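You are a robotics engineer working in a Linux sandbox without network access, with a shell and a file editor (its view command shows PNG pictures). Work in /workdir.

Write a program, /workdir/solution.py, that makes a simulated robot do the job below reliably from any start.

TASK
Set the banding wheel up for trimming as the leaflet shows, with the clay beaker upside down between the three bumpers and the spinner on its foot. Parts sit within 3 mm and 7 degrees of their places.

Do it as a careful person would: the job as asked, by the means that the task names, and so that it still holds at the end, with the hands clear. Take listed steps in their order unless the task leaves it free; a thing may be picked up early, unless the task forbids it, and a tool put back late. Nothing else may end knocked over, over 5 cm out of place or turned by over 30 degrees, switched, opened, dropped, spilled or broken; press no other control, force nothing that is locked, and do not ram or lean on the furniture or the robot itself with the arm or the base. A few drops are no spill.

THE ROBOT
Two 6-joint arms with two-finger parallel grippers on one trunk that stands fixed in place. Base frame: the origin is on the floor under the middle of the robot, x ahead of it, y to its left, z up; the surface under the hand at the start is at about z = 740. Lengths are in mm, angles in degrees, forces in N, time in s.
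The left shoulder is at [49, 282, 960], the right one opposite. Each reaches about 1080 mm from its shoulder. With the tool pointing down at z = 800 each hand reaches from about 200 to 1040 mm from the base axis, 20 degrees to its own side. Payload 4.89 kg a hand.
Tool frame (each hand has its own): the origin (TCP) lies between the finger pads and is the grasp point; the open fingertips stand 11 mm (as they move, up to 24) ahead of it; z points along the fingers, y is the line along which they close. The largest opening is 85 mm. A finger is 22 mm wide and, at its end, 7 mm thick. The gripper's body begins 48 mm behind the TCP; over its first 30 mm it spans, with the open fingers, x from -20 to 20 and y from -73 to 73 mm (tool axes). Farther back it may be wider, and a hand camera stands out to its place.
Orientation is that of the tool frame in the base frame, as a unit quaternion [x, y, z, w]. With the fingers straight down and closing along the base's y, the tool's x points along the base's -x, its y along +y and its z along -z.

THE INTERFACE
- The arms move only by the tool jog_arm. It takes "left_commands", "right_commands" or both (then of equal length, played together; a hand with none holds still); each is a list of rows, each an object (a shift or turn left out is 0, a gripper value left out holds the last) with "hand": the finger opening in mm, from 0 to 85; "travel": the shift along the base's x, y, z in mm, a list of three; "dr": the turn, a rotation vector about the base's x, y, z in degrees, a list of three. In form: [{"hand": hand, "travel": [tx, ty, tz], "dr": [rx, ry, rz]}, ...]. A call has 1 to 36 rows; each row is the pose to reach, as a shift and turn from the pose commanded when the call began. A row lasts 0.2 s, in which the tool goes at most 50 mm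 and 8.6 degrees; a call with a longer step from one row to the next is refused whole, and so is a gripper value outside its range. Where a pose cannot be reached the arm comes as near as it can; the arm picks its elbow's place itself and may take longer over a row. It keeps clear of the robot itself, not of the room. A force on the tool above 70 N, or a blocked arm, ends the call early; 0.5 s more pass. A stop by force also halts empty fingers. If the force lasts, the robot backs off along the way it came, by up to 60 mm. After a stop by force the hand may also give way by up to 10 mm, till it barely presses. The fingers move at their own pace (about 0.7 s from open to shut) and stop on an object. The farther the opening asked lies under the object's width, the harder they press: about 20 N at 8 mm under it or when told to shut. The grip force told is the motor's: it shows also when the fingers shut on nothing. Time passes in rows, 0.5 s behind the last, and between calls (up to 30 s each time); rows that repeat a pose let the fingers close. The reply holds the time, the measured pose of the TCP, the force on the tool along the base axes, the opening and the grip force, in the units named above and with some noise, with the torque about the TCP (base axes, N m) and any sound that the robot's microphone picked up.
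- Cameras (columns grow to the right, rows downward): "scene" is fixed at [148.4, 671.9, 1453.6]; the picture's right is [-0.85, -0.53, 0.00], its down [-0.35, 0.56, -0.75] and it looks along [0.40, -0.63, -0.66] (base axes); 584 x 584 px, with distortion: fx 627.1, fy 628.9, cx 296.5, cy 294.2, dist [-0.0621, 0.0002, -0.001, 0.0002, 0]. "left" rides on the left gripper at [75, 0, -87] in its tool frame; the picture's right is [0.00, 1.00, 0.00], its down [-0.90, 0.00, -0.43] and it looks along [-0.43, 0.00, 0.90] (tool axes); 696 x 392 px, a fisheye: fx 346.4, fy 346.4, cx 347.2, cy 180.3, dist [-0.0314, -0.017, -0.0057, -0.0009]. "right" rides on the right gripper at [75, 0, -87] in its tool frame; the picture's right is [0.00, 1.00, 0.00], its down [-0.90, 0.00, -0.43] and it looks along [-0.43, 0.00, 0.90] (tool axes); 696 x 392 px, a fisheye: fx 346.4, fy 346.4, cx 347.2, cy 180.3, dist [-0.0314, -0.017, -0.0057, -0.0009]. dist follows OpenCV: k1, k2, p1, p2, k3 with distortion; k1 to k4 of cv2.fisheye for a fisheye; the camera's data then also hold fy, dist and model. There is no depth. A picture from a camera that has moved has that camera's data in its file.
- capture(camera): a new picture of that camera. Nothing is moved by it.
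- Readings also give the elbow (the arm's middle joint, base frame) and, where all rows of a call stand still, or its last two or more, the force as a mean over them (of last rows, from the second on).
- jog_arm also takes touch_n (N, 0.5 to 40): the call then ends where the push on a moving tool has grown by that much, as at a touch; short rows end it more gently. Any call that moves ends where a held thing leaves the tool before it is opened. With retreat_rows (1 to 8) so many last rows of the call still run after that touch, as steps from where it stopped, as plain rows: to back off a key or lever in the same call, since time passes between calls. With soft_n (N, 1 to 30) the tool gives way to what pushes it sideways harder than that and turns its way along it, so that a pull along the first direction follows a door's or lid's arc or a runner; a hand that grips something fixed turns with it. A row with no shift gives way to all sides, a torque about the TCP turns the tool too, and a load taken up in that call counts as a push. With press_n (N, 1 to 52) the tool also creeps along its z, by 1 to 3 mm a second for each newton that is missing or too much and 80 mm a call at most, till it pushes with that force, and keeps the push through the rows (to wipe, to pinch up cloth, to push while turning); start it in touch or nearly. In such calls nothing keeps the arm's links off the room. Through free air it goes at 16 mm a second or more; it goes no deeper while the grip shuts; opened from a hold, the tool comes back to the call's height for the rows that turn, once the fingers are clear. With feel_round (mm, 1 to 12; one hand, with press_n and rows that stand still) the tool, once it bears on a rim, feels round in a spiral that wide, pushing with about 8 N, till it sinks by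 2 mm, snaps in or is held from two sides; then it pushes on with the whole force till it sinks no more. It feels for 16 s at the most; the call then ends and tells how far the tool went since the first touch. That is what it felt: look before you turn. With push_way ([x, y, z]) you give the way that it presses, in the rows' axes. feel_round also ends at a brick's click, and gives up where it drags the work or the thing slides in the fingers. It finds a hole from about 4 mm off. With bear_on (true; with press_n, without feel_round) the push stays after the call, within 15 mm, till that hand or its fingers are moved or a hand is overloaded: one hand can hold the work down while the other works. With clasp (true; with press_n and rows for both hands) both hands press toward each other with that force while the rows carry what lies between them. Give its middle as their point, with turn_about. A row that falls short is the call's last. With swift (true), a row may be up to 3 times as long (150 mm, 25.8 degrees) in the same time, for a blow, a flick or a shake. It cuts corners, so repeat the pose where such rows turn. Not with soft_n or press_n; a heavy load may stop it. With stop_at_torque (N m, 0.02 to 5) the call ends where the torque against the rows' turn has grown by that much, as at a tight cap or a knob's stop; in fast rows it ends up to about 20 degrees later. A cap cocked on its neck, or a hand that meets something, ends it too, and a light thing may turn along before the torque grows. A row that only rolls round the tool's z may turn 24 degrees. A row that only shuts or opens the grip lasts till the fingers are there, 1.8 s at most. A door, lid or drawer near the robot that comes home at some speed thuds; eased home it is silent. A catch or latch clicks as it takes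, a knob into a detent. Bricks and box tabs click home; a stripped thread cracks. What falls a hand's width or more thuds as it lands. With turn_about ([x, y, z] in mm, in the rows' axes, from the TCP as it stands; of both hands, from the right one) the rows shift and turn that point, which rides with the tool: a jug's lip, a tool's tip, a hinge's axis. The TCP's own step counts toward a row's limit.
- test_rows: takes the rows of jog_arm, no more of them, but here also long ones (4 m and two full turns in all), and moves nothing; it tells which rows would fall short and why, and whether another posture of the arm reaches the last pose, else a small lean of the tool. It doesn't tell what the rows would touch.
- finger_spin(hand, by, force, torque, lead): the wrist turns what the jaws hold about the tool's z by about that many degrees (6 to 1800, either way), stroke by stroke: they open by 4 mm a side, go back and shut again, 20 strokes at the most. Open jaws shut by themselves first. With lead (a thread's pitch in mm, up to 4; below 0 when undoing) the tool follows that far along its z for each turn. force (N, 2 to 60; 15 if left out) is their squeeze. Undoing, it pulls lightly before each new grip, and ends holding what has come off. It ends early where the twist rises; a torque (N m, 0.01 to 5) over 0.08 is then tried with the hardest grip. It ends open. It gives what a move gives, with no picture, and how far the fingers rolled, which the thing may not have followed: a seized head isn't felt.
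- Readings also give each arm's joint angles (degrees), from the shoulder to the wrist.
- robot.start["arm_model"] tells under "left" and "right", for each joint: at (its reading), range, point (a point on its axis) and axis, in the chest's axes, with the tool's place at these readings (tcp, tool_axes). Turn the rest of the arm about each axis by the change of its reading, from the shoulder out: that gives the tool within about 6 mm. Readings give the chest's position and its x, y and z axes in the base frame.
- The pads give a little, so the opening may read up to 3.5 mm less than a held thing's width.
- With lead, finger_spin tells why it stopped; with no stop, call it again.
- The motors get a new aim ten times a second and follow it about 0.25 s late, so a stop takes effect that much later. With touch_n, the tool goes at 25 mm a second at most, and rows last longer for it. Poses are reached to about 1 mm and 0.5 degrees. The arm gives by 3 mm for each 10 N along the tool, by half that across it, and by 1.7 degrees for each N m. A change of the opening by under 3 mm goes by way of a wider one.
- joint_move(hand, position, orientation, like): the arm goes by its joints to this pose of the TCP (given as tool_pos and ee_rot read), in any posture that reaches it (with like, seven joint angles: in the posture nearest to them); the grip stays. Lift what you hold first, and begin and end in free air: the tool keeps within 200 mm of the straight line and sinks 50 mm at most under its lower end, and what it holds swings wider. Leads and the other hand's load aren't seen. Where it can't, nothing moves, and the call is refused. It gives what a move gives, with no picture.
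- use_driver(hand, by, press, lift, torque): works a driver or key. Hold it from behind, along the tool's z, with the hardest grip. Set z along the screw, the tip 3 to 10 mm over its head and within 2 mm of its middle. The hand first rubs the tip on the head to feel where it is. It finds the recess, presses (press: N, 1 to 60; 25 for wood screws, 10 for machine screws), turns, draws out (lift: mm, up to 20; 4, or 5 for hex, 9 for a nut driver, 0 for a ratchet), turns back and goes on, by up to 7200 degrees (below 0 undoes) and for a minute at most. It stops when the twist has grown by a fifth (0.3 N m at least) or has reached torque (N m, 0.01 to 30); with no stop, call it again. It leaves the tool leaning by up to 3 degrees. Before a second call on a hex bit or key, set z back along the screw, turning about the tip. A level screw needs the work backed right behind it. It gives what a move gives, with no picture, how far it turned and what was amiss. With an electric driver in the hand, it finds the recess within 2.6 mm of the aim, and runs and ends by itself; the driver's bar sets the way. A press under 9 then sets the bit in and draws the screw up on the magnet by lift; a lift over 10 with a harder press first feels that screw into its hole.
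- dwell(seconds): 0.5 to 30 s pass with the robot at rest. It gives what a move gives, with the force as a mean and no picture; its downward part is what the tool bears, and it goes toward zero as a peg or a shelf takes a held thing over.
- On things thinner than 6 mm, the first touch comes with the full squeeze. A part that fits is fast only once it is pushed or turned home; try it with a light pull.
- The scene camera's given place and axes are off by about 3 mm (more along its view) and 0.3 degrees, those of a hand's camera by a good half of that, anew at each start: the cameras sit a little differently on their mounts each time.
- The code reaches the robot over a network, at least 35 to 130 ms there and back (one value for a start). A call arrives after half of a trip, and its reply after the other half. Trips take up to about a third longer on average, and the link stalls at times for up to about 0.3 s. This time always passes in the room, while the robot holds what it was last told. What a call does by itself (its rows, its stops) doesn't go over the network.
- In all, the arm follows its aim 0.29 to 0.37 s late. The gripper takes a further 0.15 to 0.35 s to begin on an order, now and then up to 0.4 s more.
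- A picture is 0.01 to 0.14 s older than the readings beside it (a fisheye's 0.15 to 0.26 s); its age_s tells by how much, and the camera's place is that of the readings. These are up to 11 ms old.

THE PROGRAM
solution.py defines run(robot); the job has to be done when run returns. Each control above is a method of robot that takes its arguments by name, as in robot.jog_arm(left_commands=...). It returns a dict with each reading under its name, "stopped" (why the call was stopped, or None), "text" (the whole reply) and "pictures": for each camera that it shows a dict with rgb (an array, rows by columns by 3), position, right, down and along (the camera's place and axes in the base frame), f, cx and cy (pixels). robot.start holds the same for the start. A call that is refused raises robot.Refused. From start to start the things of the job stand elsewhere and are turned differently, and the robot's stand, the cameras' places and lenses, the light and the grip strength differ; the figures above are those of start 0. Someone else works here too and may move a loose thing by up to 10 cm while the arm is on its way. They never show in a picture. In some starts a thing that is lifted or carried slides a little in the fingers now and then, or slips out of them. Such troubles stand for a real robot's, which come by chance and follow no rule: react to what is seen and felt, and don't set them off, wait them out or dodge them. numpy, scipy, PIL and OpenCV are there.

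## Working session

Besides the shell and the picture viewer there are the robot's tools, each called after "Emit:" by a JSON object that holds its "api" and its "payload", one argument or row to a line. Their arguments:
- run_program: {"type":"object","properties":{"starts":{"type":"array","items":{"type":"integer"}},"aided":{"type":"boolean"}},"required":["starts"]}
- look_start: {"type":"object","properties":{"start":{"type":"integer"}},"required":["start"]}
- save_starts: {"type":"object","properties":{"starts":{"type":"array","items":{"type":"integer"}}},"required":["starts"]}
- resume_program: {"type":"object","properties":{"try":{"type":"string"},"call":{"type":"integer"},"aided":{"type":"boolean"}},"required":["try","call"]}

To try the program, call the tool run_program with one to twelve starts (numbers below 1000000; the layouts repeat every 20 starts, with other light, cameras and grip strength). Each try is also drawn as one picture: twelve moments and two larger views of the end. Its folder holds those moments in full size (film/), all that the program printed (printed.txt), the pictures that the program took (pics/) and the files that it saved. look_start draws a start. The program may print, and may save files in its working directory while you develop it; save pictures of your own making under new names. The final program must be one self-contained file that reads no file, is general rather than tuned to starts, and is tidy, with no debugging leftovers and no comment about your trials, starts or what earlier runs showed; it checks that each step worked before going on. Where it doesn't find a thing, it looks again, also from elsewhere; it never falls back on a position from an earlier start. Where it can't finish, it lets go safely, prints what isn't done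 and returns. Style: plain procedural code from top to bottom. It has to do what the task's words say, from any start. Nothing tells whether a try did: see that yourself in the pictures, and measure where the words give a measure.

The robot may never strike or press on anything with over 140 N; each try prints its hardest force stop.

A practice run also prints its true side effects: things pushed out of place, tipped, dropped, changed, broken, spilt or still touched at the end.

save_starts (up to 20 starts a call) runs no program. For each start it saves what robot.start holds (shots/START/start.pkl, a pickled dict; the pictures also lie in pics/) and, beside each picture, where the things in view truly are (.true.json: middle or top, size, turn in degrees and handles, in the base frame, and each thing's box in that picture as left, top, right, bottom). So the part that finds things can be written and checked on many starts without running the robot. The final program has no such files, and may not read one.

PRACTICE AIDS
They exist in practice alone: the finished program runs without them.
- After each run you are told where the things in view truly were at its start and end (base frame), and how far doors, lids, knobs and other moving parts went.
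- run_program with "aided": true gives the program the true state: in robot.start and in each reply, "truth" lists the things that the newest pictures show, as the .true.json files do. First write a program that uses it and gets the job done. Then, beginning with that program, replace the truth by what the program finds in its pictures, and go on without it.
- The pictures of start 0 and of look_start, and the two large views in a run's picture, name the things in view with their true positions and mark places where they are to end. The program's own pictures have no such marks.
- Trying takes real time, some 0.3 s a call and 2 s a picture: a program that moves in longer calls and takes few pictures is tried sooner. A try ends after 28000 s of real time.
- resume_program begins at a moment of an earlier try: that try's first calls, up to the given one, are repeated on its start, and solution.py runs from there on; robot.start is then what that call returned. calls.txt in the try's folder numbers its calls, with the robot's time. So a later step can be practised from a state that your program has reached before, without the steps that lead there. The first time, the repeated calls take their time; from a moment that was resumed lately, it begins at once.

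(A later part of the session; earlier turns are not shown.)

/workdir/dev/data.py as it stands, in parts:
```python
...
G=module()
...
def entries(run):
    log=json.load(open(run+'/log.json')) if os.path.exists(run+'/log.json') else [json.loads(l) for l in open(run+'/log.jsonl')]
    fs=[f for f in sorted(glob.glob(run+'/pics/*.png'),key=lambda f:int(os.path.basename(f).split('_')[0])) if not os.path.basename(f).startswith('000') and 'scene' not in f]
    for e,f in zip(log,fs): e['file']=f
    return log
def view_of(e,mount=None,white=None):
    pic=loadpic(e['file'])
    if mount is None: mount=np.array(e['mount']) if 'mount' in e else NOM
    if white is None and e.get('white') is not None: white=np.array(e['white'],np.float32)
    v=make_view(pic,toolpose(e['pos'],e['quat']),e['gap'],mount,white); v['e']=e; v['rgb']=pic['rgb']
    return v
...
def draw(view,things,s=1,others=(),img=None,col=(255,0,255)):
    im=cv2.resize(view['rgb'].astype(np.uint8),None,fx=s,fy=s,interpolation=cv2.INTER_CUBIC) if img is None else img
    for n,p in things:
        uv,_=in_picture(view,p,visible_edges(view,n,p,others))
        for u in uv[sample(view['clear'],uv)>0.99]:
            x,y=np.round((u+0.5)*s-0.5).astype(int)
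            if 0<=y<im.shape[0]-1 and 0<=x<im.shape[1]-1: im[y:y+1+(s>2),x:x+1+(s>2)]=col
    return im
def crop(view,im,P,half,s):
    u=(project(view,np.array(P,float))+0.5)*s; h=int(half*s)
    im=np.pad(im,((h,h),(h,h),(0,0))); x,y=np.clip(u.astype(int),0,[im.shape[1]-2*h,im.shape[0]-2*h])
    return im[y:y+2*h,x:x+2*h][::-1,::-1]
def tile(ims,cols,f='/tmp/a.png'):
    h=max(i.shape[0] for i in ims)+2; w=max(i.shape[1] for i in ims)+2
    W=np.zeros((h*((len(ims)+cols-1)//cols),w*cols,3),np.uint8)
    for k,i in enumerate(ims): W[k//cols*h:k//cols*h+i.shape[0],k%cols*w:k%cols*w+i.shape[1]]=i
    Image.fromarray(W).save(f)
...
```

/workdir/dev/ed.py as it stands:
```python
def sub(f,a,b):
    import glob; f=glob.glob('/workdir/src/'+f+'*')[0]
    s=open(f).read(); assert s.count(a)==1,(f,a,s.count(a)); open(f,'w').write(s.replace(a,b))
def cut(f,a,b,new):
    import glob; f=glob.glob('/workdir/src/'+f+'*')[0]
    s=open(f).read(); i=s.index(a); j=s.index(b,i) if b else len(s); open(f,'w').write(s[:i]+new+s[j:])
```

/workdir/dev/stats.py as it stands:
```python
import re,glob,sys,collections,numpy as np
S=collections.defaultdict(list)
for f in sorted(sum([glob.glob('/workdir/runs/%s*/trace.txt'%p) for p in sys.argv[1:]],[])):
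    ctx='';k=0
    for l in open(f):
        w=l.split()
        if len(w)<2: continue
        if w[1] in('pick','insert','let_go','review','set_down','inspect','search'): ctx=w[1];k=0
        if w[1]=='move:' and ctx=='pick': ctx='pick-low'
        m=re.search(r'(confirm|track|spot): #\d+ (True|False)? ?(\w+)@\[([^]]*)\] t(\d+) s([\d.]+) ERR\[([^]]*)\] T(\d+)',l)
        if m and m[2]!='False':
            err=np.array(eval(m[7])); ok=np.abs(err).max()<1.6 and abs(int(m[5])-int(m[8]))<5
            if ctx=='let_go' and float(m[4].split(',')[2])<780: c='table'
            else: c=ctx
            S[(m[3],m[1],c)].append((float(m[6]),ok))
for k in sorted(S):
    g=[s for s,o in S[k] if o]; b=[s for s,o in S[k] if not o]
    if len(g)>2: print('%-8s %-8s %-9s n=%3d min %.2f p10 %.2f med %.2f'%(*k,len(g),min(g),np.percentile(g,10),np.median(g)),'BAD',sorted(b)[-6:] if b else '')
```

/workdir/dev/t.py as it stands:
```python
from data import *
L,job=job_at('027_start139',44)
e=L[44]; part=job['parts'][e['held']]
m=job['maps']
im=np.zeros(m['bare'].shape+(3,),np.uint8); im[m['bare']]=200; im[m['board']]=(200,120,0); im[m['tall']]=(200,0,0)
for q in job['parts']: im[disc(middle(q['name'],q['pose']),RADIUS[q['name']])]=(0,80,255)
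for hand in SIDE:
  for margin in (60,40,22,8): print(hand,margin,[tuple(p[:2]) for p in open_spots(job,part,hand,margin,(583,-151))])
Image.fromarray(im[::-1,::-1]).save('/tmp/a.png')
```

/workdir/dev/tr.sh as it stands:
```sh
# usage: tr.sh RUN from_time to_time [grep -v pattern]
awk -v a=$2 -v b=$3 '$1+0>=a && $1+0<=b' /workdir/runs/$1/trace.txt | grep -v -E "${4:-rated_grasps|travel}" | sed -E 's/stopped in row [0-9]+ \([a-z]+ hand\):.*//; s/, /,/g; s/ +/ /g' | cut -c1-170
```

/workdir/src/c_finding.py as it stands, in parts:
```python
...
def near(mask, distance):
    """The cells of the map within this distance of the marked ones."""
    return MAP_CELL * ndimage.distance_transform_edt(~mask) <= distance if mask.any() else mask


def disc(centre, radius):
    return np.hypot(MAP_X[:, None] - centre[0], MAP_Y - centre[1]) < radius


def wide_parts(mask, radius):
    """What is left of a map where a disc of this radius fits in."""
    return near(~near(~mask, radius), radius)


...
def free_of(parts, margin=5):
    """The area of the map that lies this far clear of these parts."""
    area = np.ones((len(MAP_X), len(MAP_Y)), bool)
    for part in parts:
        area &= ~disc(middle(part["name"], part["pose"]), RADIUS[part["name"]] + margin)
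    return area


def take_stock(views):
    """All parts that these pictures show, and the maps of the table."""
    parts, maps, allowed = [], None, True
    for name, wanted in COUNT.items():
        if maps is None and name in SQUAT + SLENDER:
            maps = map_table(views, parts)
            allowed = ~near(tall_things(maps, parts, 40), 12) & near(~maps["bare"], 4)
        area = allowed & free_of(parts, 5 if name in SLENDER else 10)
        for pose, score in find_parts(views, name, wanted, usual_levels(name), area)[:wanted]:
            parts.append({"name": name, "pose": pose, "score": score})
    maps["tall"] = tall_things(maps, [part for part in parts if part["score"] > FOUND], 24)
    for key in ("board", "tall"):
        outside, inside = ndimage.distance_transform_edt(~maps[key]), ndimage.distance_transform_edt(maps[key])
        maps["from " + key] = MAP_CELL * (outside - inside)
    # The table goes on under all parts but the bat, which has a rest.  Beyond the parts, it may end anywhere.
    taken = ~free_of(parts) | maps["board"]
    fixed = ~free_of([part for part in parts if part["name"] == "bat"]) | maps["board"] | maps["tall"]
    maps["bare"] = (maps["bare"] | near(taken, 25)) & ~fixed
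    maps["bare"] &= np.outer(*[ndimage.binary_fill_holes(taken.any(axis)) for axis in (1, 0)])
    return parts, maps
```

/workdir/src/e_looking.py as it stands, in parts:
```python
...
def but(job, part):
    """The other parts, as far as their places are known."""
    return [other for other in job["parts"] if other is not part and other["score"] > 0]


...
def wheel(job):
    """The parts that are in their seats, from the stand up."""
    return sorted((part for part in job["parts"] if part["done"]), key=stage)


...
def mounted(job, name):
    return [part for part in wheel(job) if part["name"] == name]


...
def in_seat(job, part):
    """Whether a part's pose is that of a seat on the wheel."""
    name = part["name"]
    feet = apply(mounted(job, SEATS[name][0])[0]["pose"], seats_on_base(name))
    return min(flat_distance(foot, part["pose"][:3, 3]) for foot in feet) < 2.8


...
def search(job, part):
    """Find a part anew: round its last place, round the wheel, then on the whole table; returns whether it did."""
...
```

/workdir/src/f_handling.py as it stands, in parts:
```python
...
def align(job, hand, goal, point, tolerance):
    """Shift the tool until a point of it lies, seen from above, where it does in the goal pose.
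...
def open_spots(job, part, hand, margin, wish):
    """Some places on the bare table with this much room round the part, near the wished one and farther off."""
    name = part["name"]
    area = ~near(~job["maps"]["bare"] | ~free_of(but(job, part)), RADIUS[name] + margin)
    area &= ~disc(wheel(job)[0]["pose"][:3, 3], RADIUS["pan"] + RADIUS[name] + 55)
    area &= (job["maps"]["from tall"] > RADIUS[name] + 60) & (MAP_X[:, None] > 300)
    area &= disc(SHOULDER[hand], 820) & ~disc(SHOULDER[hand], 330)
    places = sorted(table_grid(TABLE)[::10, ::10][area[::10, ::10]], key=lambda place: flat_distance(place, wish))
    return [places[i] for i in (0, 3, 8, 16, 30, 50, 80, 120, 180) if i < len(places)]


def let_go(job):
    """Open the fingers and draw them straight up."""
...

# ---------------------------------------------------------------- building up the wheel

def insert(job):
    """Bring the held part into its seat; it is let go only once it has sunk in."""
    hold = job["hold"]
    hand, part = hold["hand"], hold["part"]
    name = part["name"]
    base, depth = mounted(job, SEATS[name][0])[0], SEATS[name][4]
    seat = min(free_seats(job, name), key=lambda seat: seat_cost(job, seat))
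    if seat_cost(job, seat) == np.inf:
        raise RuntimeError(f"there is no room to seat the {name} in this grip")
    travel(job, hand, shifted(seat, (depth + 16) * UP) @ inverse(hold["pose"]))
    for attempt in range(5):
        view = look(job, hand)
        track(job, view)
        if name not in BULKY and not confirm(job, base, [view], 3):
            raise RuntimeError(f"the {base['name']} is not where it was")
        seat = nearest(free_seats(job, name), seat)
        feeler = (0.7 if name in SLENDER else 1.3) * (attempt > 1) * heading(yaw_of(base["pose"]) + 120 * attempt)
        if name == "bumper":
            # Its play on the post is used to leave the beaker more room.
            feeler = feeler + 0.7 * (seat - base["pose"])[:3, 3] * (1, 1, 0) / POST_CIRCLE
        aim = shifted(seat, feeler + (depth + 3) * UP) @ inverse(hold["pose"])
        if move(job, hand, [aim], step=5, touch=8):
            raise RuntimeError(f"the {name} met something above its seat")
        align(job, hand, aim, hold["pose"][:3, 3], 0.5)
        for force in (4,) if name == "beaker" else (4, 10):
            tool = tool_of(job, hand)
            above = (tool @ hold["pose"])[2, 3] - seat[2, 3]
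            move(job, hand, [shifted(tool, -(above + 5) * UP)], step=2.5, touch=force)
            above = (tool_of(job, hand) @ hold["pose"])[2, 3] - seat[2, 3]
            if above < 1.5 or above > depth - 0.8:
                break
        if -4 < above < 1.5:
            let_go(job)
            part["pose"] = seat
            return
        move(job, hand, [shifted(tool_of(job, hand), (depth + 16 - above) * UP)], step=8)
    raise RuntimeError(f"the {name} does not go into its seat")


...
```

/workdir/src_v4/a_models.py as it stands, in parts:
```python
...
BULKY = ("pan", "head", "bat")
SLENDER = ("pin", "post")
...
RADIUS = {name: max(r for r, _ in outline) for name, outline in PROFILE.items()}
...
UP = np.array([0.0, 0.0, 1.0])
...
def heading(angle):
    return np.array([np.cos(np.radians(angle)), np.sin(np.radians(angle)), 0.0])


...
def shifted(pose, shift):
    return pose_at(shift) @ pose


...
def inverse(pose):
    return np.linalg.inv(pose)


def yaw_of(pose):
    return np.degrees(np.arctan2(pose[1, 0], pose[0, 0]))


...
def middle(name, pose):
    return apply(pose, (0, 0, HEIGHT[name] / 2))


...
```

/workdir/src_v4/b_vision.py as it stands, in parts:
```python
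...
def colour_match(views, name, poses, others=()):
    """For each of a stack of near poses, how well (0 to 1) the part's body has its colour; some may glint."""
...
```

View /tmp/a.png

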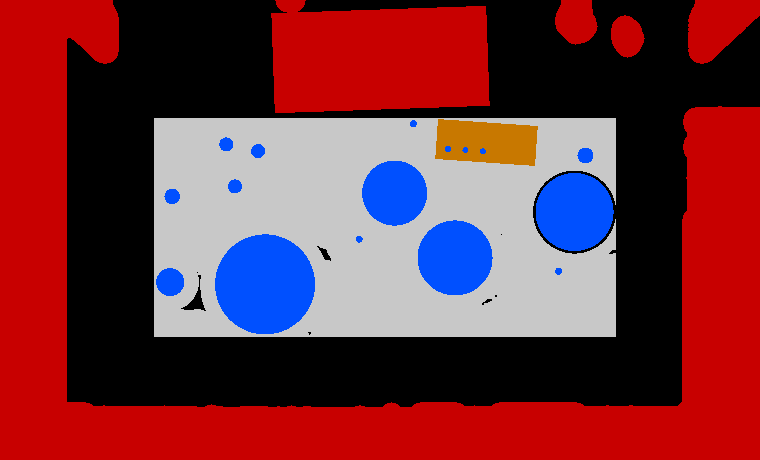

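```bash
cd /workdir; cat > /tmp/e.py <<'E'
import sys; sys.path.insert(0,'dev')
from ed import *
cut('c','    # The table goes on under all parts but the bat',None,'''    # The table goes on under all parts but the bat, which has a rest.  Only amid the parts is it sure not to end.
    taken = ~free_of(parts) | maps["board"]
    fixed = ~free_of([part for part in parts if part["name"] == "bat"]) | maps["board"] | maps["tall"]
    maps["bare"] = ~wide_parts(~(maps["bare"] | near(taken, 25)), 8) & ~fixed
    maps["amid"] = ~near(~np.outer(*[ndimage.binary_fill_holes(taken.any(axis)) for axis in (1, 0)]), 25)
    return parts, maps
''')
sub('f','''    area = ~near(~job["maps"]["bare"] | ~free_of(but(job, part)), RADIUS[name] + margin)
    area &= ~disc(wheel(job)[0]["pose"][:3, 3], RADIUS["pan"] + RADIUS[name] + 55)
''','''    area = job["maps"]["amid"] & ~near(~job["maps"]["bare"] | ~free_of(but(job, part)), RADIUS[name] + margin)
    area &= ~disc(wheel(job)[0]["pose"][:3, 3], RADIUS["pan"] + RADIUS[name] + (25 if name in BULKY else 55))
''')
E
python3 /tmp/e.py; rm runs/*/maps.pkl; cd dev; python3 t.py | cut -c1-250; cat > cen.py <<'E'
import re,glob,sys,collections,numpy as np,json
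S=collections.defaultdict(list)
for f in sorted(sum([glob.glob('/workdir/runs/%s*/trace.txt'%p) for p in sys.argv[1:]],[])):
    name=None; ctx=None
    for l in open(f):
        w=l.split()
        if len(w)<2: continue
        if w[1] in('fit_part','relocate'): name=w[3] if w[1]=='fit_part' else None
        if w[1] in('pick','insert','let_go','review','set_down','inspect','search'): ctx=w[1]
        m=re.search(r'(confirm|track): #\d+ (True)? ?(\w+)@\[([^]]*)\] t(\d+) s([\d.]+) ERR\[([^]]*)\]',l)
        if m and name in('beaker','spinner'):
            e=np.array(eval(m[7]))
            if np.abs(e).max()<4: S[name,ctx,m[1],m[3]].append(e)
        m=re.search(r'align: (\[[^]]*\])',l)
        if m and name in('beaker','spinner'): S[name,ctx,'align',''].append(eval(m[1]))
    L=[json.loads(l) for l in open(f.replace('trace.txt','log.jsonl'))]
    T={t['name']:np.array(t['centre']) for t in L[-1]['truth'] or []}
    if all(k in T for k in('wheel bat','clay beaker','trimming spinner','banding wheel head')) and T['trimming spinner'][2]>900:
        S['end','beaker-bat','',''].append(T['clay beaker']-T['wheel bat']); S['end','spinner-beaker','',''].append(T['trimming spinner']-T['clay beaker']); S['end','spinner-head','',''].append(T['trimming spinner']-T['banding wheel head']); S['end','bat-head','',''].append(T['wheel bat']-T['banding wheel head'])
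for k in S:
    a=np.array(S[k])[:,:2]; print(k,len(a),'mean',a.mean(0).round(2),'sd',a.std(0).round(2),'max',np.hypot(*a.T).max().round(1))
E
python3 cen.py 020 021 026 027
```

```text
left 60 [(np.float64(560.0), np.float64(-180.0)), (np.float64(560.0), np.float64(-200.0)), (np.float64(520.0), np.float64(-120.0)), (np.float64(500.0), np.float64(-100.0)), (np.float64(460.0), np.float64(-180.0))]
left 40 [(np.float64(560.0), np.float64(-160.0)), (np.float64(540.0), np.float64(-160.0)), (np.float64(520.0), np.float64(-160.0)), (np.float64(540.0), np.float64(-220.0)), (np.float64(480.0), np.float64(-200.0)), (np.float64(500.0), np.float64(-20.0
left 22 [(np.float64(560.0), np.float64(-160.0)), (np.float64(540.0), np.float64(-160.0)), (np.float64(520.0), np.float64(-160.0)), (np.float64(540.0), np.float64(-220.0)), (np.float64(520.0), np.float64(-240.0)), (np.float64(480.0), np.float64(-260.
left 8 [(np.float64(560.0), np.float64(-160.0)), (np.float64(540.0), np.float64(-160.0)), (np.float64(520.0), np.float64(-160.0)), (np.float64(540.0), np.float64(-220.0)), (np.float64(520.0), np.float64(-240.0)), (np.float64(480.0), np.float64(-260.0
right 60 [(np.float64(560.0), np.float64(-180.0)), (np.float64(560.0), np.float64(-200.0)), (np.float64(520.0), np.float64(-120.0)), (np.float64(500.0), np.float64(-100.0)), (np.float64(460.0), np.float64(-180.0))]
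right 40 [(np.float64(560.0), np.float64(-160.0)), (np.float64(540.0), np.float64(-160.0)), (np.float64(560.0), np.float64(-200.0)), (np.float64(520.0), np.float64(-100.0)), (np.float64(500.0), np.float64(-80.0)), (np.float64(460.0), np.float64(-60.0
right 22 [(np.float64(560.0), np.float64(-160.0)), (np.float64(540.0), np.float64(-160.0)), (np.float64(560.0), np.float64(-200.0)), (np.float64(560.0), np.float64(-220.0)), (np.float64(480.0), np.float64(-140.0)), (np.float64(480.0), np.float64(-60.
right 8 [(np.float64(560.0), np.float64(-160.0)), (np.float64(540.0), np.float64(-160.0)), (np.float64(560.0), np.float64(-200.0)), (np.float64(560.0), np.float64(-220.0)), (np.float64(500.0), np.float64(-200.0)), (np.float64(520.0), np.float64(-260.
('beaker', 'pick', 'confirm', 'beaker') 106 mean [-0.02 -0.02] sd [0.35 0.35] max 0.9
('beaker', 'pick', 'align', '') 45 mean [-0.13  0.12] sd [0.37 0.49] max 1.3
('beaker', 'pick', 'track', 'beaker') 45 mean [0.15 0.05] sd [0.29 0.29] max 0.9
('beaker', 'insert', 'track', 'beaker') 44 mean [ 0.3  -0.28] sd [0.33 0.36] max 1.3
('beaker', 'insert', 'confirm', 'bat') 49 mean [0.12 0.05] sd [0.37 0.38] max 1.2
('beaker', 'insert', 'align', '') 49 mean [0.02 0.02] sd [0.47 0.38] max 1.5
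('beaker', 'let_go', 'confirm', 'beaker') 45 mean [-0.07 -0.05] sd [0.29 0.34] max 0.9
('spinner', 'pick', 'confirm', 'spinner') 106 mean [0.38 0.01] sd [0.32 0.34] max 1.0
('spinner', 'pick', 'align', '') 44 mean [-0.01  0.01] sd [0.48 0.38] max 1.2
('spinner', 'pick', 'track', 'spinner') 44 mean [ 0.41 -0.01] sd [0.35 0.34] max 1.1
('spinner', 'insert', 'track', 'spinner') 44 mean [ 0.4  -0.34] sd [0.28 0.29] max 1.3
('spinner', 'insert', 'confirm', 'beaker') 44 mean [ 0.06 -0.08] sd [0.31 0.35] max 0.8
('spinner', 'insert', 'align', '') 44 mean [ 0.06 -0.08] sd [0.4  0.39] max 1.9
('spinner', 'let_go', 'confirm', 'spinner') 44 mean [-0.19  0.24] sd [0.46 0.71] max 1.6
('spinner', 'review', 'confirm', 'pan') 45 mean [-0.2  -0.11] sd [0.35 0.4 ] max 1.4
('spinner', 'review', 'confirm', 'bat') 43 mean [0.06 0.05] sd [0.41 0.41] max 1.2
('spinner', 'review', 'confirm', 'bumper') 135 mean [-0.2  -0.06] sd [0.37 0.42] max 1.4
('spinner', 'review', 'confirm', 'beaker') 45 mean [ 0.03 -0.1 ] sd [0.31 0.35] max 0.8
('spinner', 'review', 'confirm', 'spinner') 44 mean [ 0.03 -0.13] sd [0.35 0.42] max 0.9
('end', 'beaker-bat', '', '') 42 mean [-0.1   0.21] sd [0.78 0.67] max 2.2
('end', 'spinner-beaker', '', '') 42 mean [-0.4   0.24] sd [0.66 0.65] max 2.2
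('end', 'spinner-head', '', '') 42 mean [-0.79  0.38] sd [1.32 0.95] max 4.0
('end', 'bat-head', '', '') 42 mean [-0.29 -0.07] sd [0.66 0.67] max 1.4
('beaker', 'review', 'confirm', 'pan') 2 mean [-0.35  0.  ] sd [0.15 0.1 ] max 0.5
('beaker', 'review', 'confirm', 'bat') 2 mean [-0.3   0.15] sd [0.4  0.05] max 0.7
('beaker', 'review', 'confirm', 'bumper') 6 mean [-0.52 -0.08] sd [0.3  0.27] max 1.0
```

```bash
cd /workdir/dev; cat > cen2.py <<'E'
import re,glob,sys,collections,numpy as np,json
S=collections.defaultdict(list)
for f in sorted(sum([glob.glob('/workdir/runs/%s*/trace.txt'%p) for p in sys.argv[1:]],[])):
    name=None; ctx=None
    for l in open(f):
        w=l.split()
        if len(w)<2: continue
        if w[1] in('fit_part','relocate'): name=w[3] if w[1]=='fit_part' else None
        if w[1] in('pick','insert','let_go','review','set_down','inspect','search'): ctx=w[1]
        if not name: continue
        m=re.search(r'align: (\[[^]]*\]) aim (\[[^]]*\])',l)
        if m and ctx=='insert': res,aim=np.array(eval(m[1])),np.array(eval(m[2]))
        m=re.search(r'move: touch=(4|10) -> \w+ at \[[^]]*\] foot (\[[^]]*\]) F(\[[^]]*\])',l)
        if m and ctx=='insert': foot=np.array(eval(m[2]))
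        m=re.search(r'confirm: #\d+ True (\w+)@(\[[^]]*\]) t(\d+) s([\d.]+) ERR(\[[^]]*\])',l)
        if m and ctx=='let_go':
            ctx=None; p=np.array(eval(m[2])); e=np.array(eval(m[5]))
            S[name,'aligned-aim'].append(-res); S[name,'foot-aim'].append(foot-aim); S[name,'seen-foot'].append(p-foot); S[name,'true-foot'].append(p-e-foot); S[name,'true-aim'].append(p-e-aim)
for k in S:
    if k[0] in('beaker','spinner','bat','bumper'):
        a=np.array(S[k])[:,:2]; print(k,len(a),'mean',a.mean(0).round(2),'sd',a.std(0).round(2),'max',np.hypot(*a.T).max().round(1))
E
python3 cen2.py 020 021 026 027; cd ..; bash dev/tr.sh 027_start178 700 800 'travel|rated_grasps' | cut -c1-170 | grep -v bumper | tail -28
```

```text
('bat', 'aligned-aim') 45 mean [ 0.04 -0.01] sd [0.43 0.46] max 2.1
('bat', 'foot-aim') 45 mean [0.16 0.14] sd [0.53 0.63] max 1.6
('bat', 'seen-foot') 45 mean [-0.15 -0.2 ] sd [0.23 0.24] max 1.0
('bat', 'true-foot') 45 mean [-0.23 -0.08] sd [0.35 0.35] max 1.0
('bat', 'true-aim') 45 mean [-0.07  0.05] sd [0.63 0.6 ] max 1.9
('bumper', 'aligned-aim') 132 mean [-0.02  0.01] sd [0.33 0.33] max 1.3
('bumper', 'foot-aim') 132 mean [ 0.23 -0.11] sd [0.47 0.51] max 2.0
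('bumper', 'seen-foot') 132 mean [-0.39  0.09] sd [0.32 0.33] max 2.0
('bumper', 'true-foot') 132 mean [-0.18  0.18] sd [0.38 0.39] max 2.1
('bumper', 'true-aim') 132 mean [0.06 0.06] sd [0.5  0.57] max 1.8
('beaker', 'aligned-aim') 45 mean [-0.01  0.  ] sd [0.45 0.36] max 1.5
('beaker', 'foot-aim') 45 mean [ 0.22 -0.02] sd [0.58 0.63] max 2.0
('beaker', 'seen-foot') 45 mean [-3.99  2.87] sd [23.38 17.74] max 199.6
('beaker', 'true-foot') 45 mean [-3.92  2.92] sd [23.4  17.79] max 199.8
('beaker', 'true-aim') 45 mean [-3.7   2.91] sd [23.46 17.88] max 200.3
('spinner', 'aligned-aim') 44 mean [-0.06  0.08] sd [0.4  0.39] max 1.9
('spinner', 'foot-aim') 44 mean [-0.08 -0.1 ] sd [0.41 0.57] max 2.1
('spinner', 'seen-foot') 44 mean [-0.58  0.65] sd [0.43 0.56] max 1.9
('spinner', 'true-foot') 44 mean [-0.4  0.4] sd [0.39 0.37] max 2.0
('spinner', 'true-aim') 44 mean [-0.48  0.31] sd [0.57 0.57] max 2.3
 719.3 confirm: #114 True bat@[461.9,-46.0,839.0] t0 s0.67 ERR[-0.1,0.0,0.0] T0 dyaw-0.9
 721.6 move: touch=8 -> False at [461.0,-46.9,943.7] foot [460.42,-46.65,881.82] F[0.6,-0.1,-1.4] gap 55.9 
 724.3 align: [-0.08,-0.43,1.08] aim [461.94,-45.98,881.0]
 728.4 move: touch=4 -> True at [461.4,-45.4,905.8] foot [460.94,-45.19,843.92] F[-0.7,-0.3,0.1] gap 55.9 
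 728.4 let_go 
 732.9 confirm: #115 True beaker@[460.5,-45.0,877.0] t0 s0.77 ERR[-0.5,-0.0,0.0] T0
 732.9 fit_part ======== spinner cpu 95
 732.9 pick spinner@[628.6,353.3,747.0] t0 s0.86 ERR[-0.4,-1.7,0.0] T0
 744.0 confirm: #116 True spinner@[629.7,354.6,747.0] t0 s0.84 ERR[0.7,-0.4,0.0] T0
 745.4 confirm: #117 True spinner@[629.7,354.5,747.0] t0 s0.88 ERR[0.7,-0.5,0.0] T0
 747.6 move: touch=6 -> False at [628.4,355.0,768.5] foot F[-0.1,1.0,0.0] gap 48.6 
 747.6 confirm: #118 True spinner@[629.6,354.5,747.0] t0 s0.86 ERR[0.6,-0.5,0.0] T0
 749.0 align: [-0.48,-0.83,0.12] aim [629.62,354.47,749.12]
 752.2 track: #119 spinner@[628.9,355.0,769.8] t0 s0.95 ERR[-0.1,-0.0,-0.2] T0 in hand [0.37,-0.02,29.25] axis [-0.3,-0.0] gap 30.4
 752.2 pick: spinner@[628.9,355.0,769.8] t0 s0.95 ERR[-0.1,-0.0,-0.2] T0
 752.2 insert 
 758.9 track: #120 spinner@[461.7,-44.3,933.3] t0 s0.95 ERR[0.7,-0.3,0.3] T0 in hand [0.32,0.01,29.29] axis [-0.6,-0.0] gap 30.4
 758.9 confirm: #120 True beaker@[460.5,-44.8,877.0] t0 s0.61 ERR[-0.5,0.2,0.0] T0
 760.8 move: touch=8 -> False at [458.9,-44.7,944.9] foot [458.94,-44.74,915.61] F[0.5,-0.2,0.8] gap 30.4 
 764.7 align: [0.55,0.12,0.79] aim [460.48,-44.82,913.0]
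 766.3 move: touch=4 -> True at [459.7,-46.7,935.5] foot [459.74,-46.74,906.21] F[0.2,0.9,0.4] gap 30.4 
 766.3 let_go 
 770.6 confirm: #121 True spinner@[459.2,-46.8,913.0] t0 s0.70 ERR[0.2,-0.8,0.0] T0
 770.6 review 
 786.7 confirm: #123 True pan@[461.4,-46.8,788.3] t0 s0.66 ERR[-0.6,0.2,0.3] T0
 786.7 confirm: #123 True bat@[461.8,-45.9,839.0] t0 s0.60 ERR[-0.2,0.1,0.0] T0 dyaw-0.6
 786.7 confirm: #123 True beaker@[460.4,-45.1,877.0] t0 s0.77 ERR[0.4,-0.1,0.0] T0
 786.7 confirm: #123 True spinner@[459.3,-46.3,913.0] t0 s0.74 ERR[0.3,-0.3,0.0] T0
```

```bash
cd /workdir; cat > /tmp/e.py <<'E'
import sys; sys.path.insert(0,'dev')
from ed import *
cut('f','''        feeler = (0.7 if name in SLENDER''','''        aim = shifted(seat, feeler''','''        if name in OUTWARD:
            seat = shifted(seat, OUTWARD[name] * (seat - mounted(job, "bat")[0]["pose"])[:3, 3] * (1, 1, 0))
        feeler = (0.7 if name in SLENDER else 1.3) * (attempt > 1) * heading(yaw_of(base["pose"]) + 120 * attempt)
''')
sub('f','''        if -4 < above < 1.5:
            let_go(job)
''','''        if -4 < above < 1.5:
            if name in ("beaker", "spinner"):
                align(job, hand, shifted(seat, (above + 0.4) * UP) @ inverse(hold["pose"]), hold["pose"][:3, 3], 0.6)
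            let_go(job)
''')
sub('f','''def insert(job):
''','''# How play in a seat is used, as a share of its distance from the wheel's axis:
# the bumpers leave the beaker more room, and the spinner comes nearer to the axis.
OUTWARD = {"bumper": 0.016, "spinner": -0.5}


def insert(job):
''')
sub('f','# ---------------------------------------------------------------- building up the wheel\n\n#','# ---------------------------------------------------------------- building up the wheel\n\n#')
sub('e','for foot in feet) < 2.8','for foot in feet) < 2.5')
E
python3 /tmp/e.py; grep -h -B1 "not where it was" runs/027*/trace.txt | grep confirm | cut -c1-130; grep -c "review" runs/027*/trace.txt | tr '\n' ' '; grep -h "confirm: #[0-9]* False" runs/027*/trace.txt | cut -c1-130; python3 dev/stats.py 027
```

```text
  79.0    confirm: #14 False pan@[570.2, 147.5, 767.1] t1 s0.69 ERR[60.2, -27.5, -0.9] T0
  79.9    confirm: #14 False pan@[511.4, 98.6, 768.3] t0 s0.64 ERR[36.4, -37.4, 0.3] T0
 184.3    confirm: #29 False bearing@[634.5, -236.0, 746.0] t0 s0.78 ERR[25.5, 74.0, 0.0] T0
runs/027_start125/trace.txt:6 runs/027_start130/trace.txt:5 runs/027_start139/trace.txt:12 runs/027_start148/trace.txt:4 runs/027_start153/trace.txt:6 runs/027_start156/trace.txt:5 runs/027_start162/trace.txt:5 runs/027_start166/trace.txt:5 runs/027_start172/trace.txt:5 runs/027_start175/trace.txt:5 runs/027_start178/trace.txt:6 runs/027_start23/trace.txt:4  233.7   confirm: #33 False bearing@[749.4, -0.8, 796.0] t0 s0.00 ERR[165.4, 225.2, 50.0] T180
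 594.4    confirm: #82 False pin@[745.3, -226.6, 758.5] t0 s0.49 ERR[-0.7, 0.4, 0.5] T0
  79.0    confirm: #14 False pan@[570.2, 147.5, 767.1] t1 s0.69 ERR[60.2, -27.5, -0.9] T0
  89.1   confirm: #16 False pan@[502.0, -49.6, 788.3] t0 s0.00 ERR[-8.0, -224.6, 20.3] T0
 137.5   confirm: #22 False stand@[788.6, 32.0, 781.6] t0 s0.74 ERR[75.6, 62.0, 0.6] T0
 149.5   confirm: #25 False stand@[788.6, 32.0, 781.6] t0 s0.74 ERR[75.6, 62.0, 0.6] T0
 314.4   confirm: #53 False bat@[632.5, 55.1, 839.0] t0 s0.00 ERR[33.5, 371.1, 76.0] T0 dyaw3.8
  79.9    confirm: #14 False pan@[511.4, 98.6, 768.3] t0 s0.64 ERR[36.4, -37.4, 0.3] T0
  90.5   confirm: #16 False pan@[506.8, -130.7, 788.3] t0 s0.00 ERR[31.8, -266.7, 20.3] T0
 184.3    confirm: #29 False bearing@[634.5, -236.0, 746.0] t0 s0.78 ERR[25.5, 74.0, 0.0] T0
 195.3   confirm: #31 False bearing@[461.6, -47.0, 796.0] t0 s0.00 ERR[-147.4, 263.0, 50.0] T0
  86.7    confirm: #15 False pan@[586.4, 172.9, 767.2] t1 s0.59 ERR[0.4, -0.1, -0.8] T0
bat      confirm  insert    n= 83 min 0.54 p10 0.63 med 0.84 BAD 
bat      confirm  let_go    n= 11 min 0.88 p10 0.88 med 0.90 BAD 
bat      confirm  pick      n= 15 min 0.77 p10 0.78 med 0.81 BAD 
bat      confirm  pick-low  n= 12 min 0.76 p10 0.76 med 0.81 BAD 
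bat      confirm  review    n= 11 min 0.50 p10 0.51 med 0.54 BAD 
bat      track    insert    n= 11 min 0.86 p10 0.87 med 0.89 BAD 
bat      track    pick-low  n= 12 min 0.70 p10 0.76 med 0.81 BAD 
beaker   confirm  insert    n= 11 min 0.61 p10 0.74 med 0.78 BAD 
beaker   confirm  let_go    n= 11 min 0.77 p10 0.77 med 0.85 BAD 
beaker   confirm  pick      n= 16 min 0.69 p10 0.77 med 0.82 BAD 
beaker   confirm  pick-low  n= 11 min 0.74 p10 0.76 med 0.80 BAD 
beaker   confirm  review    n= 11 min 0.75 p10 0.76 med 0.79 BAD 
beaker   track    insert    n= 11 min 0.77 p10 0.85 med 0.90 BAD 
beaker   track    pick-low  n= 11 min 0.74 p10 0.76 med 0.82 BAD 
bearing  confirm  let_go    n=  9 min 0.45 p10 0.46 med 0.52 BAD [0.55, 0.61]
bearing  confirm  pick      n= 13 min 0.56 p10 0.59 med 0.73 BAD [0.7]
bearing  confirm  pick-low  n= 11 min 0.45 p10 0.51 med 0.68 BAD [0.65]
bearing  confirm  review    n= 10 min 0.44 p10 0.46 med 0.52 BAD [0.5]
bearing  spot     inspect   n=  3 min 0.54 p10 0.55 med 0.60 BAD [0.44, 0.55, 0.61]
bearing  track    insert    n= 10 min 0.66 p10 0.67 med 0.81 BAD [0.78]
bearing  track    pick-low  n= 11 min 0.56 p10 0.61 med 0.79 BAD [0.77]
bumper   confirm  let_go    n= 33 min 0.55 p10 0.61 med 0.76 BAD 
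bumper   confirm  pick      n= 44 min 0.71 p10 0.76 med 0.83 BAD 
bumper   confirm  pick-low  n= 34 min 0.50 p10 0.71 med 0.78 BAD 
bumper   confirm  review    n= 33 min 0.39 p10 0.47 med 0.61 BAD 
bumper   track    insert    n= 36 min 0.45 p10 0.57 med 0.83 BAD [0.31, 0.32, 0.33]
bumper   track    pick-low  n= 34 min 0.27 p10 0.44 med 0.73 BAD 
head     confirm  insert    n= 33 min 0.80 p10 0.84 med 0.94 BAD 
head     confirm  let_go    n= 11 min 0.89 p10 0.90 med 0.98 BAD 
head     confirm  pick      n= 28 min 0.82 p10 0.84 med 0.90 BAD 
head     confirm  pick-low  n= 21 min 0.74 p10 0.75 med 0.86 BAD 
head     confirm  review    n= 12 min 0.77 p10 0.91 med 0.94 BAD 
head     confirm  table     n=  8 min 0.83 p10 0.84 med 0.90 BAD 
head     track    insert    n= 11 min 0.83 p10 0.83 med 0.92 BAD 
head     track    pick-low  n= 19 min 0.85 p10 0.86 med 0.88 BAD 
head     track    set_down  n=  8 min 0.86 p10 0.87 med 0.88 BAD 
pan      confirm  insert    n= 11 min 0.66 p10 0.66 med 0.80 BAD 
pan      confirm  let_go    n= 11 min 0.66 p10 0.68 med 0.77 BAD 
pan      confirm  pick      n= 11 min 0.59 p10 0.62 med 0.69 BAD [0.68]
pan      confirm  pick-low  n=  9 min 0.52 p10 0.54 med 0.60 BAD [0.46]
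pan      confirm  review    n= 36 min 0.65 p10 0.71 med 0.80 BAD 
pan      track    insert    n= 10 min 0.59 p10 0.75 med 0.89 BAD [0.86]
pan      track    pick-low  n= 10 min 0.39 p10 0.53 med 0.64 BAD [0.57]
pin      confirm  let_go    n= 33 min 0.78 p10 0.82 med 0.87 BAD 
pin      confirm  pick      n= 47 min 0.49 p10 0.61 med 0.75 BAD 
pin      confirm  pick-low  n= 36 min 0.44 p10 0.49 med 0.73 BAD 
pin      confirm  review    n= 36 min 0.35 p10 0.62 med 0.84 BAD 
pin      confirm  table     n=  4 min 0.82 p10 0.83 med 0.88 BAD 
pin      track    insert    n= 33 min 0.24 p10 0.33 med 0.46 BAD 
pin      track    pick-low  n= 37 min 0.26 p10 0.31 med 0.51 BAD 
pin      track    set_down  n=  4 min 0.48 p10 0.52 med 0.65 BAD 
post     confirm  let_go    n= 33 min 0.68 p10 0.83 med 0.88 BAD 
post     confirm  pick      n= 43 min 0.57 p10 0.81 med 0.88 BAD 
post     confirm  pick-low  n= 36 min 0.53 p10 0.61 med 0.77 BAD 
post     confirm  table     n=  3 min 0.88 p10 0.88 med 0.89 BAD 
post     track    insert    n= 33 min 0.39 p10 0.59 med 0.72 BAD 
post     track    pick-low  n= 36 min 0.52 p10 0.62 med 0.70 BAD 
post     track    set_down  n=  3 min 0.71 p10 0.74 med 0.88 BAD 
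spinner  confirm  let_go    n= 11 min 0.44 p10 0.48 med 0.60 BAD 
spinner  confirm  pick      n= 13 min 0.81 p10 0.81 med 0.85 BAD 
spinner  confirm  pick-low  n= 11 min 0.68 p10 0.79 med 0.87 BAD 
spinner  confirm  review    n= 11 min 0.57 p10 0.58 med 0.64 BAD 
spinner  track    insert    n= 11 min 0.65 p10 0.82 med 0.94 BAD 
spinner  track    pick-low  n= 11 min 0.73 p10 0.75 med 0.93 BAD 
stand    confirm  review    n= 31 min 0.60 p10 0.69 med 0.75 BAD 
```

```bash
cd /workdir; grep -H "track: #[0-9]* bumper.* s0.3[123]" runs/027*/trace.txt | cut -c1-190;  bash dev/tr.sh 027_start125 190 330 'travel|rated_grasps|align' | cut -c1-150 | grep -E "bearing|!!"; bash dev/tr.sh 027_start125 585 600 'travel|rated_grasps' | cut -c1-150
```

```text
runs/027_start125/trace.txt: 800.8    track: #114 bumper@[721.8, 31.6, 900.5] t0 s0.32 ERR[1.8, -0.4, -2.5] T0 in hand [-1.56, -0.17, 26.64] axis [-0.0, 0.4] gap 27.3
runs/027_start125/trace.txt: 810.8    track: #115 bumper@[718.3, 31.7, 901.1] t0 s0.33 ERR[2.3, -0.3, -2.9] T1 in hand [-1.63, -0.16, 26.6] axis [-0.0, 0.4] gap 27.3
runs/027_start125/trace.txt: 822.0    track: #116 bumper@[720.6, 31.9, 899.7] t0 s0.31 ERR[1.6, -1.1, -3.3] T0 in hand [-1.61, -0.14, 26.56] axis [0.0, 0.4] gap 27.3
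 193.0 fit_part ======== bearing cpu 61
 193.0 pick bearing@[673.3,-193.1,746.0] t0 s0.67 ERR[-0.7,-0.1,0.0] T0
 209.3 confirm: #28 True bearing@[674.0,-192.7,746.0] t0 s0.57 ERR[0.0,0.3,0.0] T0
 210.8 confirm: #29 True bearing@[674.1,-192.8,746.0] t0 s0.65 ERR[0.1,0.2,0.0] T0
 213.1 confirm: #30 True bearing@[674.1,-192.8,746.0] t0 s0.45 ERR[0.1,0.2,0.0] T0
 219.1 track: #31 bearing@[673.9,-192.6,769.4] t0 s0.63 ERR[-0.1,0.4,-0.6] T0 in hand [-0.26,-0.2,26.98] axis [-0.4,-0.2] gap 31.5
 219.1 pick: bearing@[673.9,-192.6,769.4] t0 s0.63 ERR[-0.1,0.4,-0.6] T0
 221.9 !! move RuntimeError('the bearing slipped out of the fingers')
 233.7 confirm: #33 False bearing@[749.4,-0.8,796.0] t0 s0.00 ERR[165.4,225.2,50.0] T180
 233.7 search bearing@[730.0,-50.2,845.4] t0 s0.00 ERR[146.0,175.8,99.4] T180
 244.7 spot: #36 False bearing@[730.0,-50.2,845.4] t0 s0.00 ERR[146.0,175.8,99.4] T180
 274.2 spot: #39 True bearing@[662.2,-43.6,778.9] t90 s0.53 ERR[78.2,182.4,32.9] T180
 274.2 inspect bearing@[662.2,-43.6,778.9] t90 s0.53 ERR[78.2,182.4,32.9] T180
 300.9 spot: #41 False bearing@[662.2,-43.6,778.9] t90 s0.00 ERR[78.2,182.4,32.9] T180
 300.9 inspect: bearing@[662.2,-43.6,778.9] t90 s0.00 ERR[78.2,182.4,32.9] T180
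 300.9 spot: #41 True bearing@[654.1,-3.9,778.9] t90 s0.44 ERR[70.1,222.1,32.9] T180
 300.9 inspect bearing@[654.1,-3.9,778.9] t90 s0.44 ERR[70.1,222.1,32.9] T180
 590.4 confirm: #80 True pin@[745.5,-226.6,758.5] t0 s0.60 ERR[-0.5,0.4,0.5] T0
 591.9 confirm: #81 True pin@[745.3,-226.6,758.5] t0 s0.49 ERR[-0.7,0.4,0.5] T0
 594.4 move: touch=6 -> False at [745.6,-226.9,783.3] foot F[-1.0,-0.3,0.4] gap 30.2 
 594.4 confirm: #82 False pin@[745.3,-226.6,758.5] t0 s0.49 ERR[-0.7,0.4,0.5] T0
 594.4 align: [-0.26,0.44,-0.8] aim [745.26,-226.58,762.5]
 597.9 track: #83 pin@[744.9,-225.5,782.5] t0 s0.64 ERR[-0.1,-0.5,-0.5] T0 in hand [0.02,0.0,37.29] axis [0.1,-0.3] gap 12.3
 597.9 pick: pin@[744.9,-225.5,782.5] t0 s0.64 ERR[-0.1,-0.5,-0.5] T0
 597.9 insert 
```

```bash
cd /workdir; bash dev/tr.sh 027_start125 300 430 'travel|rated_grasps|align' | cut -c1-150 | grep -E "bearing|!!";  bash dev/tr.sh 027_start125 775 840 'travel|rated_grasps' | cut -c1-170
```

```text
 300.9 spot: #41 False bearing@[662.2,-43.6,778.9] t90 s0.00 ERR[78.2,182.4,32.9] T180
 300.9 inspect: bearing@[662.2,-43.6,778.9] t90 s0.00 ERR[78.2,182.4,32.9] T180
 300.9 spot: #41 True bearing@[654.1,-3.9,778.9] t90 s0.44 ERR[70.1,222.1,32.9] T180
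 300.9 inspect bearing@[654.1,-3.9,778.9] t90 s0.44 ERR[70.1,222.1,32.9] T180
 338.3 spot: #43 False bearing@[654.1,-3.9,778.9] t90 s0.00 ERR[70.1,222.1,32.9] T180
 338.3 inspect: bearing@[654.1,-3.9,778.9] t90 s0.00 ERR[70.1,222.1,32.9] T180
 395.6 spot: #55 True bearing@[583.5,-225.5,746.0] t0 s0.61 ERR[-0.5,0.5,0.0] T180
 395.6 inspect bearing@[583.5,-225.5,746.0] t0 s0.61 ERR[-0.5,0.5,0.0] T180
 788.2 confirm: #110 True bumper@[700.6,126.2,748.0] t0 s0.71 ERR[-0.4,0.2,0.0] T0
 789.7 confirm: #111 True bumper@[700.8,126.1,748.0] t0 s0.79 ERR[-0.2,0.1,0.0] T0
 792.1 move: touch=6 -> False at [701.9,127.3,765.9] foot F[-0.3,-0.3,-0.3] gap 46.5 
 792.1 confirm: #112 True bumper@[700.5,126.4,748.0] t0 s0.83 ERR[-0.5,0.4,0.0] T0
 793.5 align: [-0.21,0.5,0.07] aim [700.53,126.39,746.87]
 797.0 track: #113 bumper@[701.0,124.8,772.2] t0 s0.80 ERR[-0.0,-0.2,0.2] T0 in hand [0.18,-0.05,26.72] axis [0.0,0.4] gap 27.3
 797.0 pick: bumper@[701.0,124.8,772.2] t0 s0.80 ERR[-0.0,-0.2,0.2] T0
 797.0 insert 
 800.8 track: #114 bumper@[721.8,31.6,900.5] t0 s0.32 ERR[1.8,-0.4,-2.5] T0 in hand [-1.56,-0.17,26.64] axis [-0.0,0.4] gap 27.3
 800.8 confirm: #114 True bat@[749.4,0.6,839.0] t0 s0.81 ERR[0.4,0.6,0.0] T0 dyaw0.0
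 802.9 move: touch=8 -> False at [716.7,33.1,908.9] foot [718.17,32.61,882.26] F[-0.9,0.0,0.4] gap 27.3 
 805.5 align: [0.09,-0.07,-0.26] aim [719.07,32.04,881.0]
 807.5 move: touch=4 -> True at [717.0,31.7,901.4] foot [718.47,31.21,874.76] F[-0.2,0.5,1.4] gap 27.3 
 809.1 move: touch=10 -> True at [717.7,31.7,901.1] foot [719.38,31.18,874.47] F[-0.1,-0.5,3.9] gap 27.3 
 810.8 track: #115 bumper@[718.3,31.7,901.1] t0 s0.33 ERR[2.3,-0.3,-2.9] T1 in hand [-1.63,-0.16,26.6] axis [-0.0,0.4] gap 27.3
 810.8 confirm: #115 True bat@[749.9,0.4,839.0] t0 s0.85 ERR[-0.1,0.4,0.0] T0 dyaw0.1
 813.0 move: touch=8 -> False at [719.1,32.1,906.8] foot [720.65,31.71,880.2] F[-1.1,0.1,1.3] gap 27.3 
 816.9 align: [-0.25,-0.67,-0.5] aim [719.5,31.83,881.0]
 818.7 move: touch=4 -> True at [717.4,32.9,901.6] foot [718.95,32.51,875.0] F[-0.3,0.8,0.4] gap 27.3 
 820.3 move: touch=10 -> True at [718.8,31.9,901.5] foot [720.5,31.38,874.91] F[-0.6,-0.7,3.8] gap 27.3 
 822.0 track: #116 bumper@[720.6,31.9,899.7] t0 s0.31 ERR[1.6,-1.1,-3.3] T0 in hand [-1.61,-0.14,26.56] axis [0.0,0.4] gap 27.3
 822.0 confirm: #116 True bat@[749.7,0.1,839.0] t0 s0.81 ERR[-0.3,0.1,0.0] T0 dyaw-0.1
 824.2 move: touch=8 -> False at [717.8,31.1,907.7] foot [719.28,30.73,881.13] F[-0.2,0.2,0.4] gap 27.3 
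 828.1 align: [0.79,-0.45,-0.03] aim [720.27,30.68,881.0]
 831.6 move: touch=4 -> False at [719.5,31.8,881.5] foot [721.03,31.42,854.93] F[0.5,-0.3,3.2] gap 27.3 
 831.6 let_go 
 836.2 confirm: #117 True bumper@[719.1,32.0,866.0] t0 s0.83 ERR[0.1,0.0,0.0] T0
 836.2 fit_part ======== bumper cpu 219
 836.2 pick bumper@[686.3,291.4,748.0] t0 s0.93 ERR[-1.7,0.4,0.0] T0
```

```bash
cd /workdir/dev; cat > t.py <<'E'
from data import *
L=entries('/workdir/runs/027_start125'); ims=[]; s=4
fp=G['fit_pose']
def g(views,name,*a,**k):
    p,sc=fp(views,name,*a,**k); print('    ',middle(name,p),round(sc,2),'colour',colour_match(views,name,p[None])); return p,sc
G['fit_pose']=g
for n in (113,114,115):
    e=L[n]; v=view_of(e); part={'name':'bumper'}
    job={'hold':{'part':part,'pose':np.array(e['heldpose'])}}; G['track'](job,v)
    t=min([t for t in e['truth'] if t['name']=='rubber bumper'],key=lambda t:np.linalg.norm(middle('bumper',part['pose'])-t['centre']))
    print(n,t['centre'],middle('bumper',part['pose']))
    im=draw(v,[('bumper',part['pose'])],s); ims.append(crop(v,im,middle('bumper',part['pose']),55,s))
for n in (28,30,55,57,58):
    e=L[n]; v=view_of(e); t=[t for t in e['truth'] if t['name']=='thrust bearing']
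    if t:
        print(n,t[0]); im=cv2.resize(v['rgb'],None,fx=s,fy=s,interpolation=cv2.INTER_CUBIC); ims.append(crop(v,im,t[0]['centre'],55,s))
tile(ims,4)
E
python3 t.py
```

```text
     [700.99 124.76 772.18] 0.81 colour [1.]
     [701.28 123.94 770.77] 0.78 colour [1.]
     [700.56 125.5  761.68] 0.08 colour [1.]
113 [701.0, 125.0, 772.0] [700.99 124.76 772.18]
     [721.78  31.6  900.46] 0.31 colour [0.59]
     [720.32  31.34 896.89] 0.08 colour [0.62]
     [720.59  32.79 891.39] 0.08 colour [0.79]
     [720.5   32.03 902.87] 0.52 colour [0.6]
114 [720.0, 32.0, 903.0] [721.78  31.6  900.46]
     [718.26  31.69 901.1 ] 0.34 colour [0.64]
     [718.97  31.47 899.59] 0.3 colour [0.62]
     [718.34  32.13 890.55] 0.12 colour [0.73]
     [717.08  32.07 903.24] 0.52 colour [0.6]
115 [716.0, 32.0, 904.0] [718.26  31.69 901.1 ]
28 {'name': 'thrust bearing', 'centre': [674.0, -193.0, 746.0], 'size': [32.0, 32.0, 12.0], 'yaw': 175.0, 'tilt': 0, 'foot_top_z': [740.0, 752.0]}
30 {'name': 'thrust bearing', 'centre': [674.0, -193.0, 746.0], 'size': [32.0, 32.0, 12.0], 'yaw': 175.0, 'tilt': 0, 'foot_top_z': [740.0, 752.0]}
55 {'name': 'thrust bearing', 'centre': [584.0, -226.0, 746.0], 'size': [32.0, 32.0, 12.0], 'yaw': 53.0, 'tilt': 180, 'foot_top_z': [740.0, 752.0]}
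57 {'name': 'thrust bearing', 'centre': [584.0, -226.0, 746.0], 'size': [32.0, 32.0, 12.0], 'yaw': 53.0, 'tilt': 180, 'foot_top_z': [740.0, 752.0]}
58 {'name': 'thrust bearing', 'centre': [584.0, -226.0, 746.0], 'size': [32.0, 32.0, 12.0], 'yaw': 53.0, 'tilt': 180, 'foot_top_z': [740.0, 752.0]}
```

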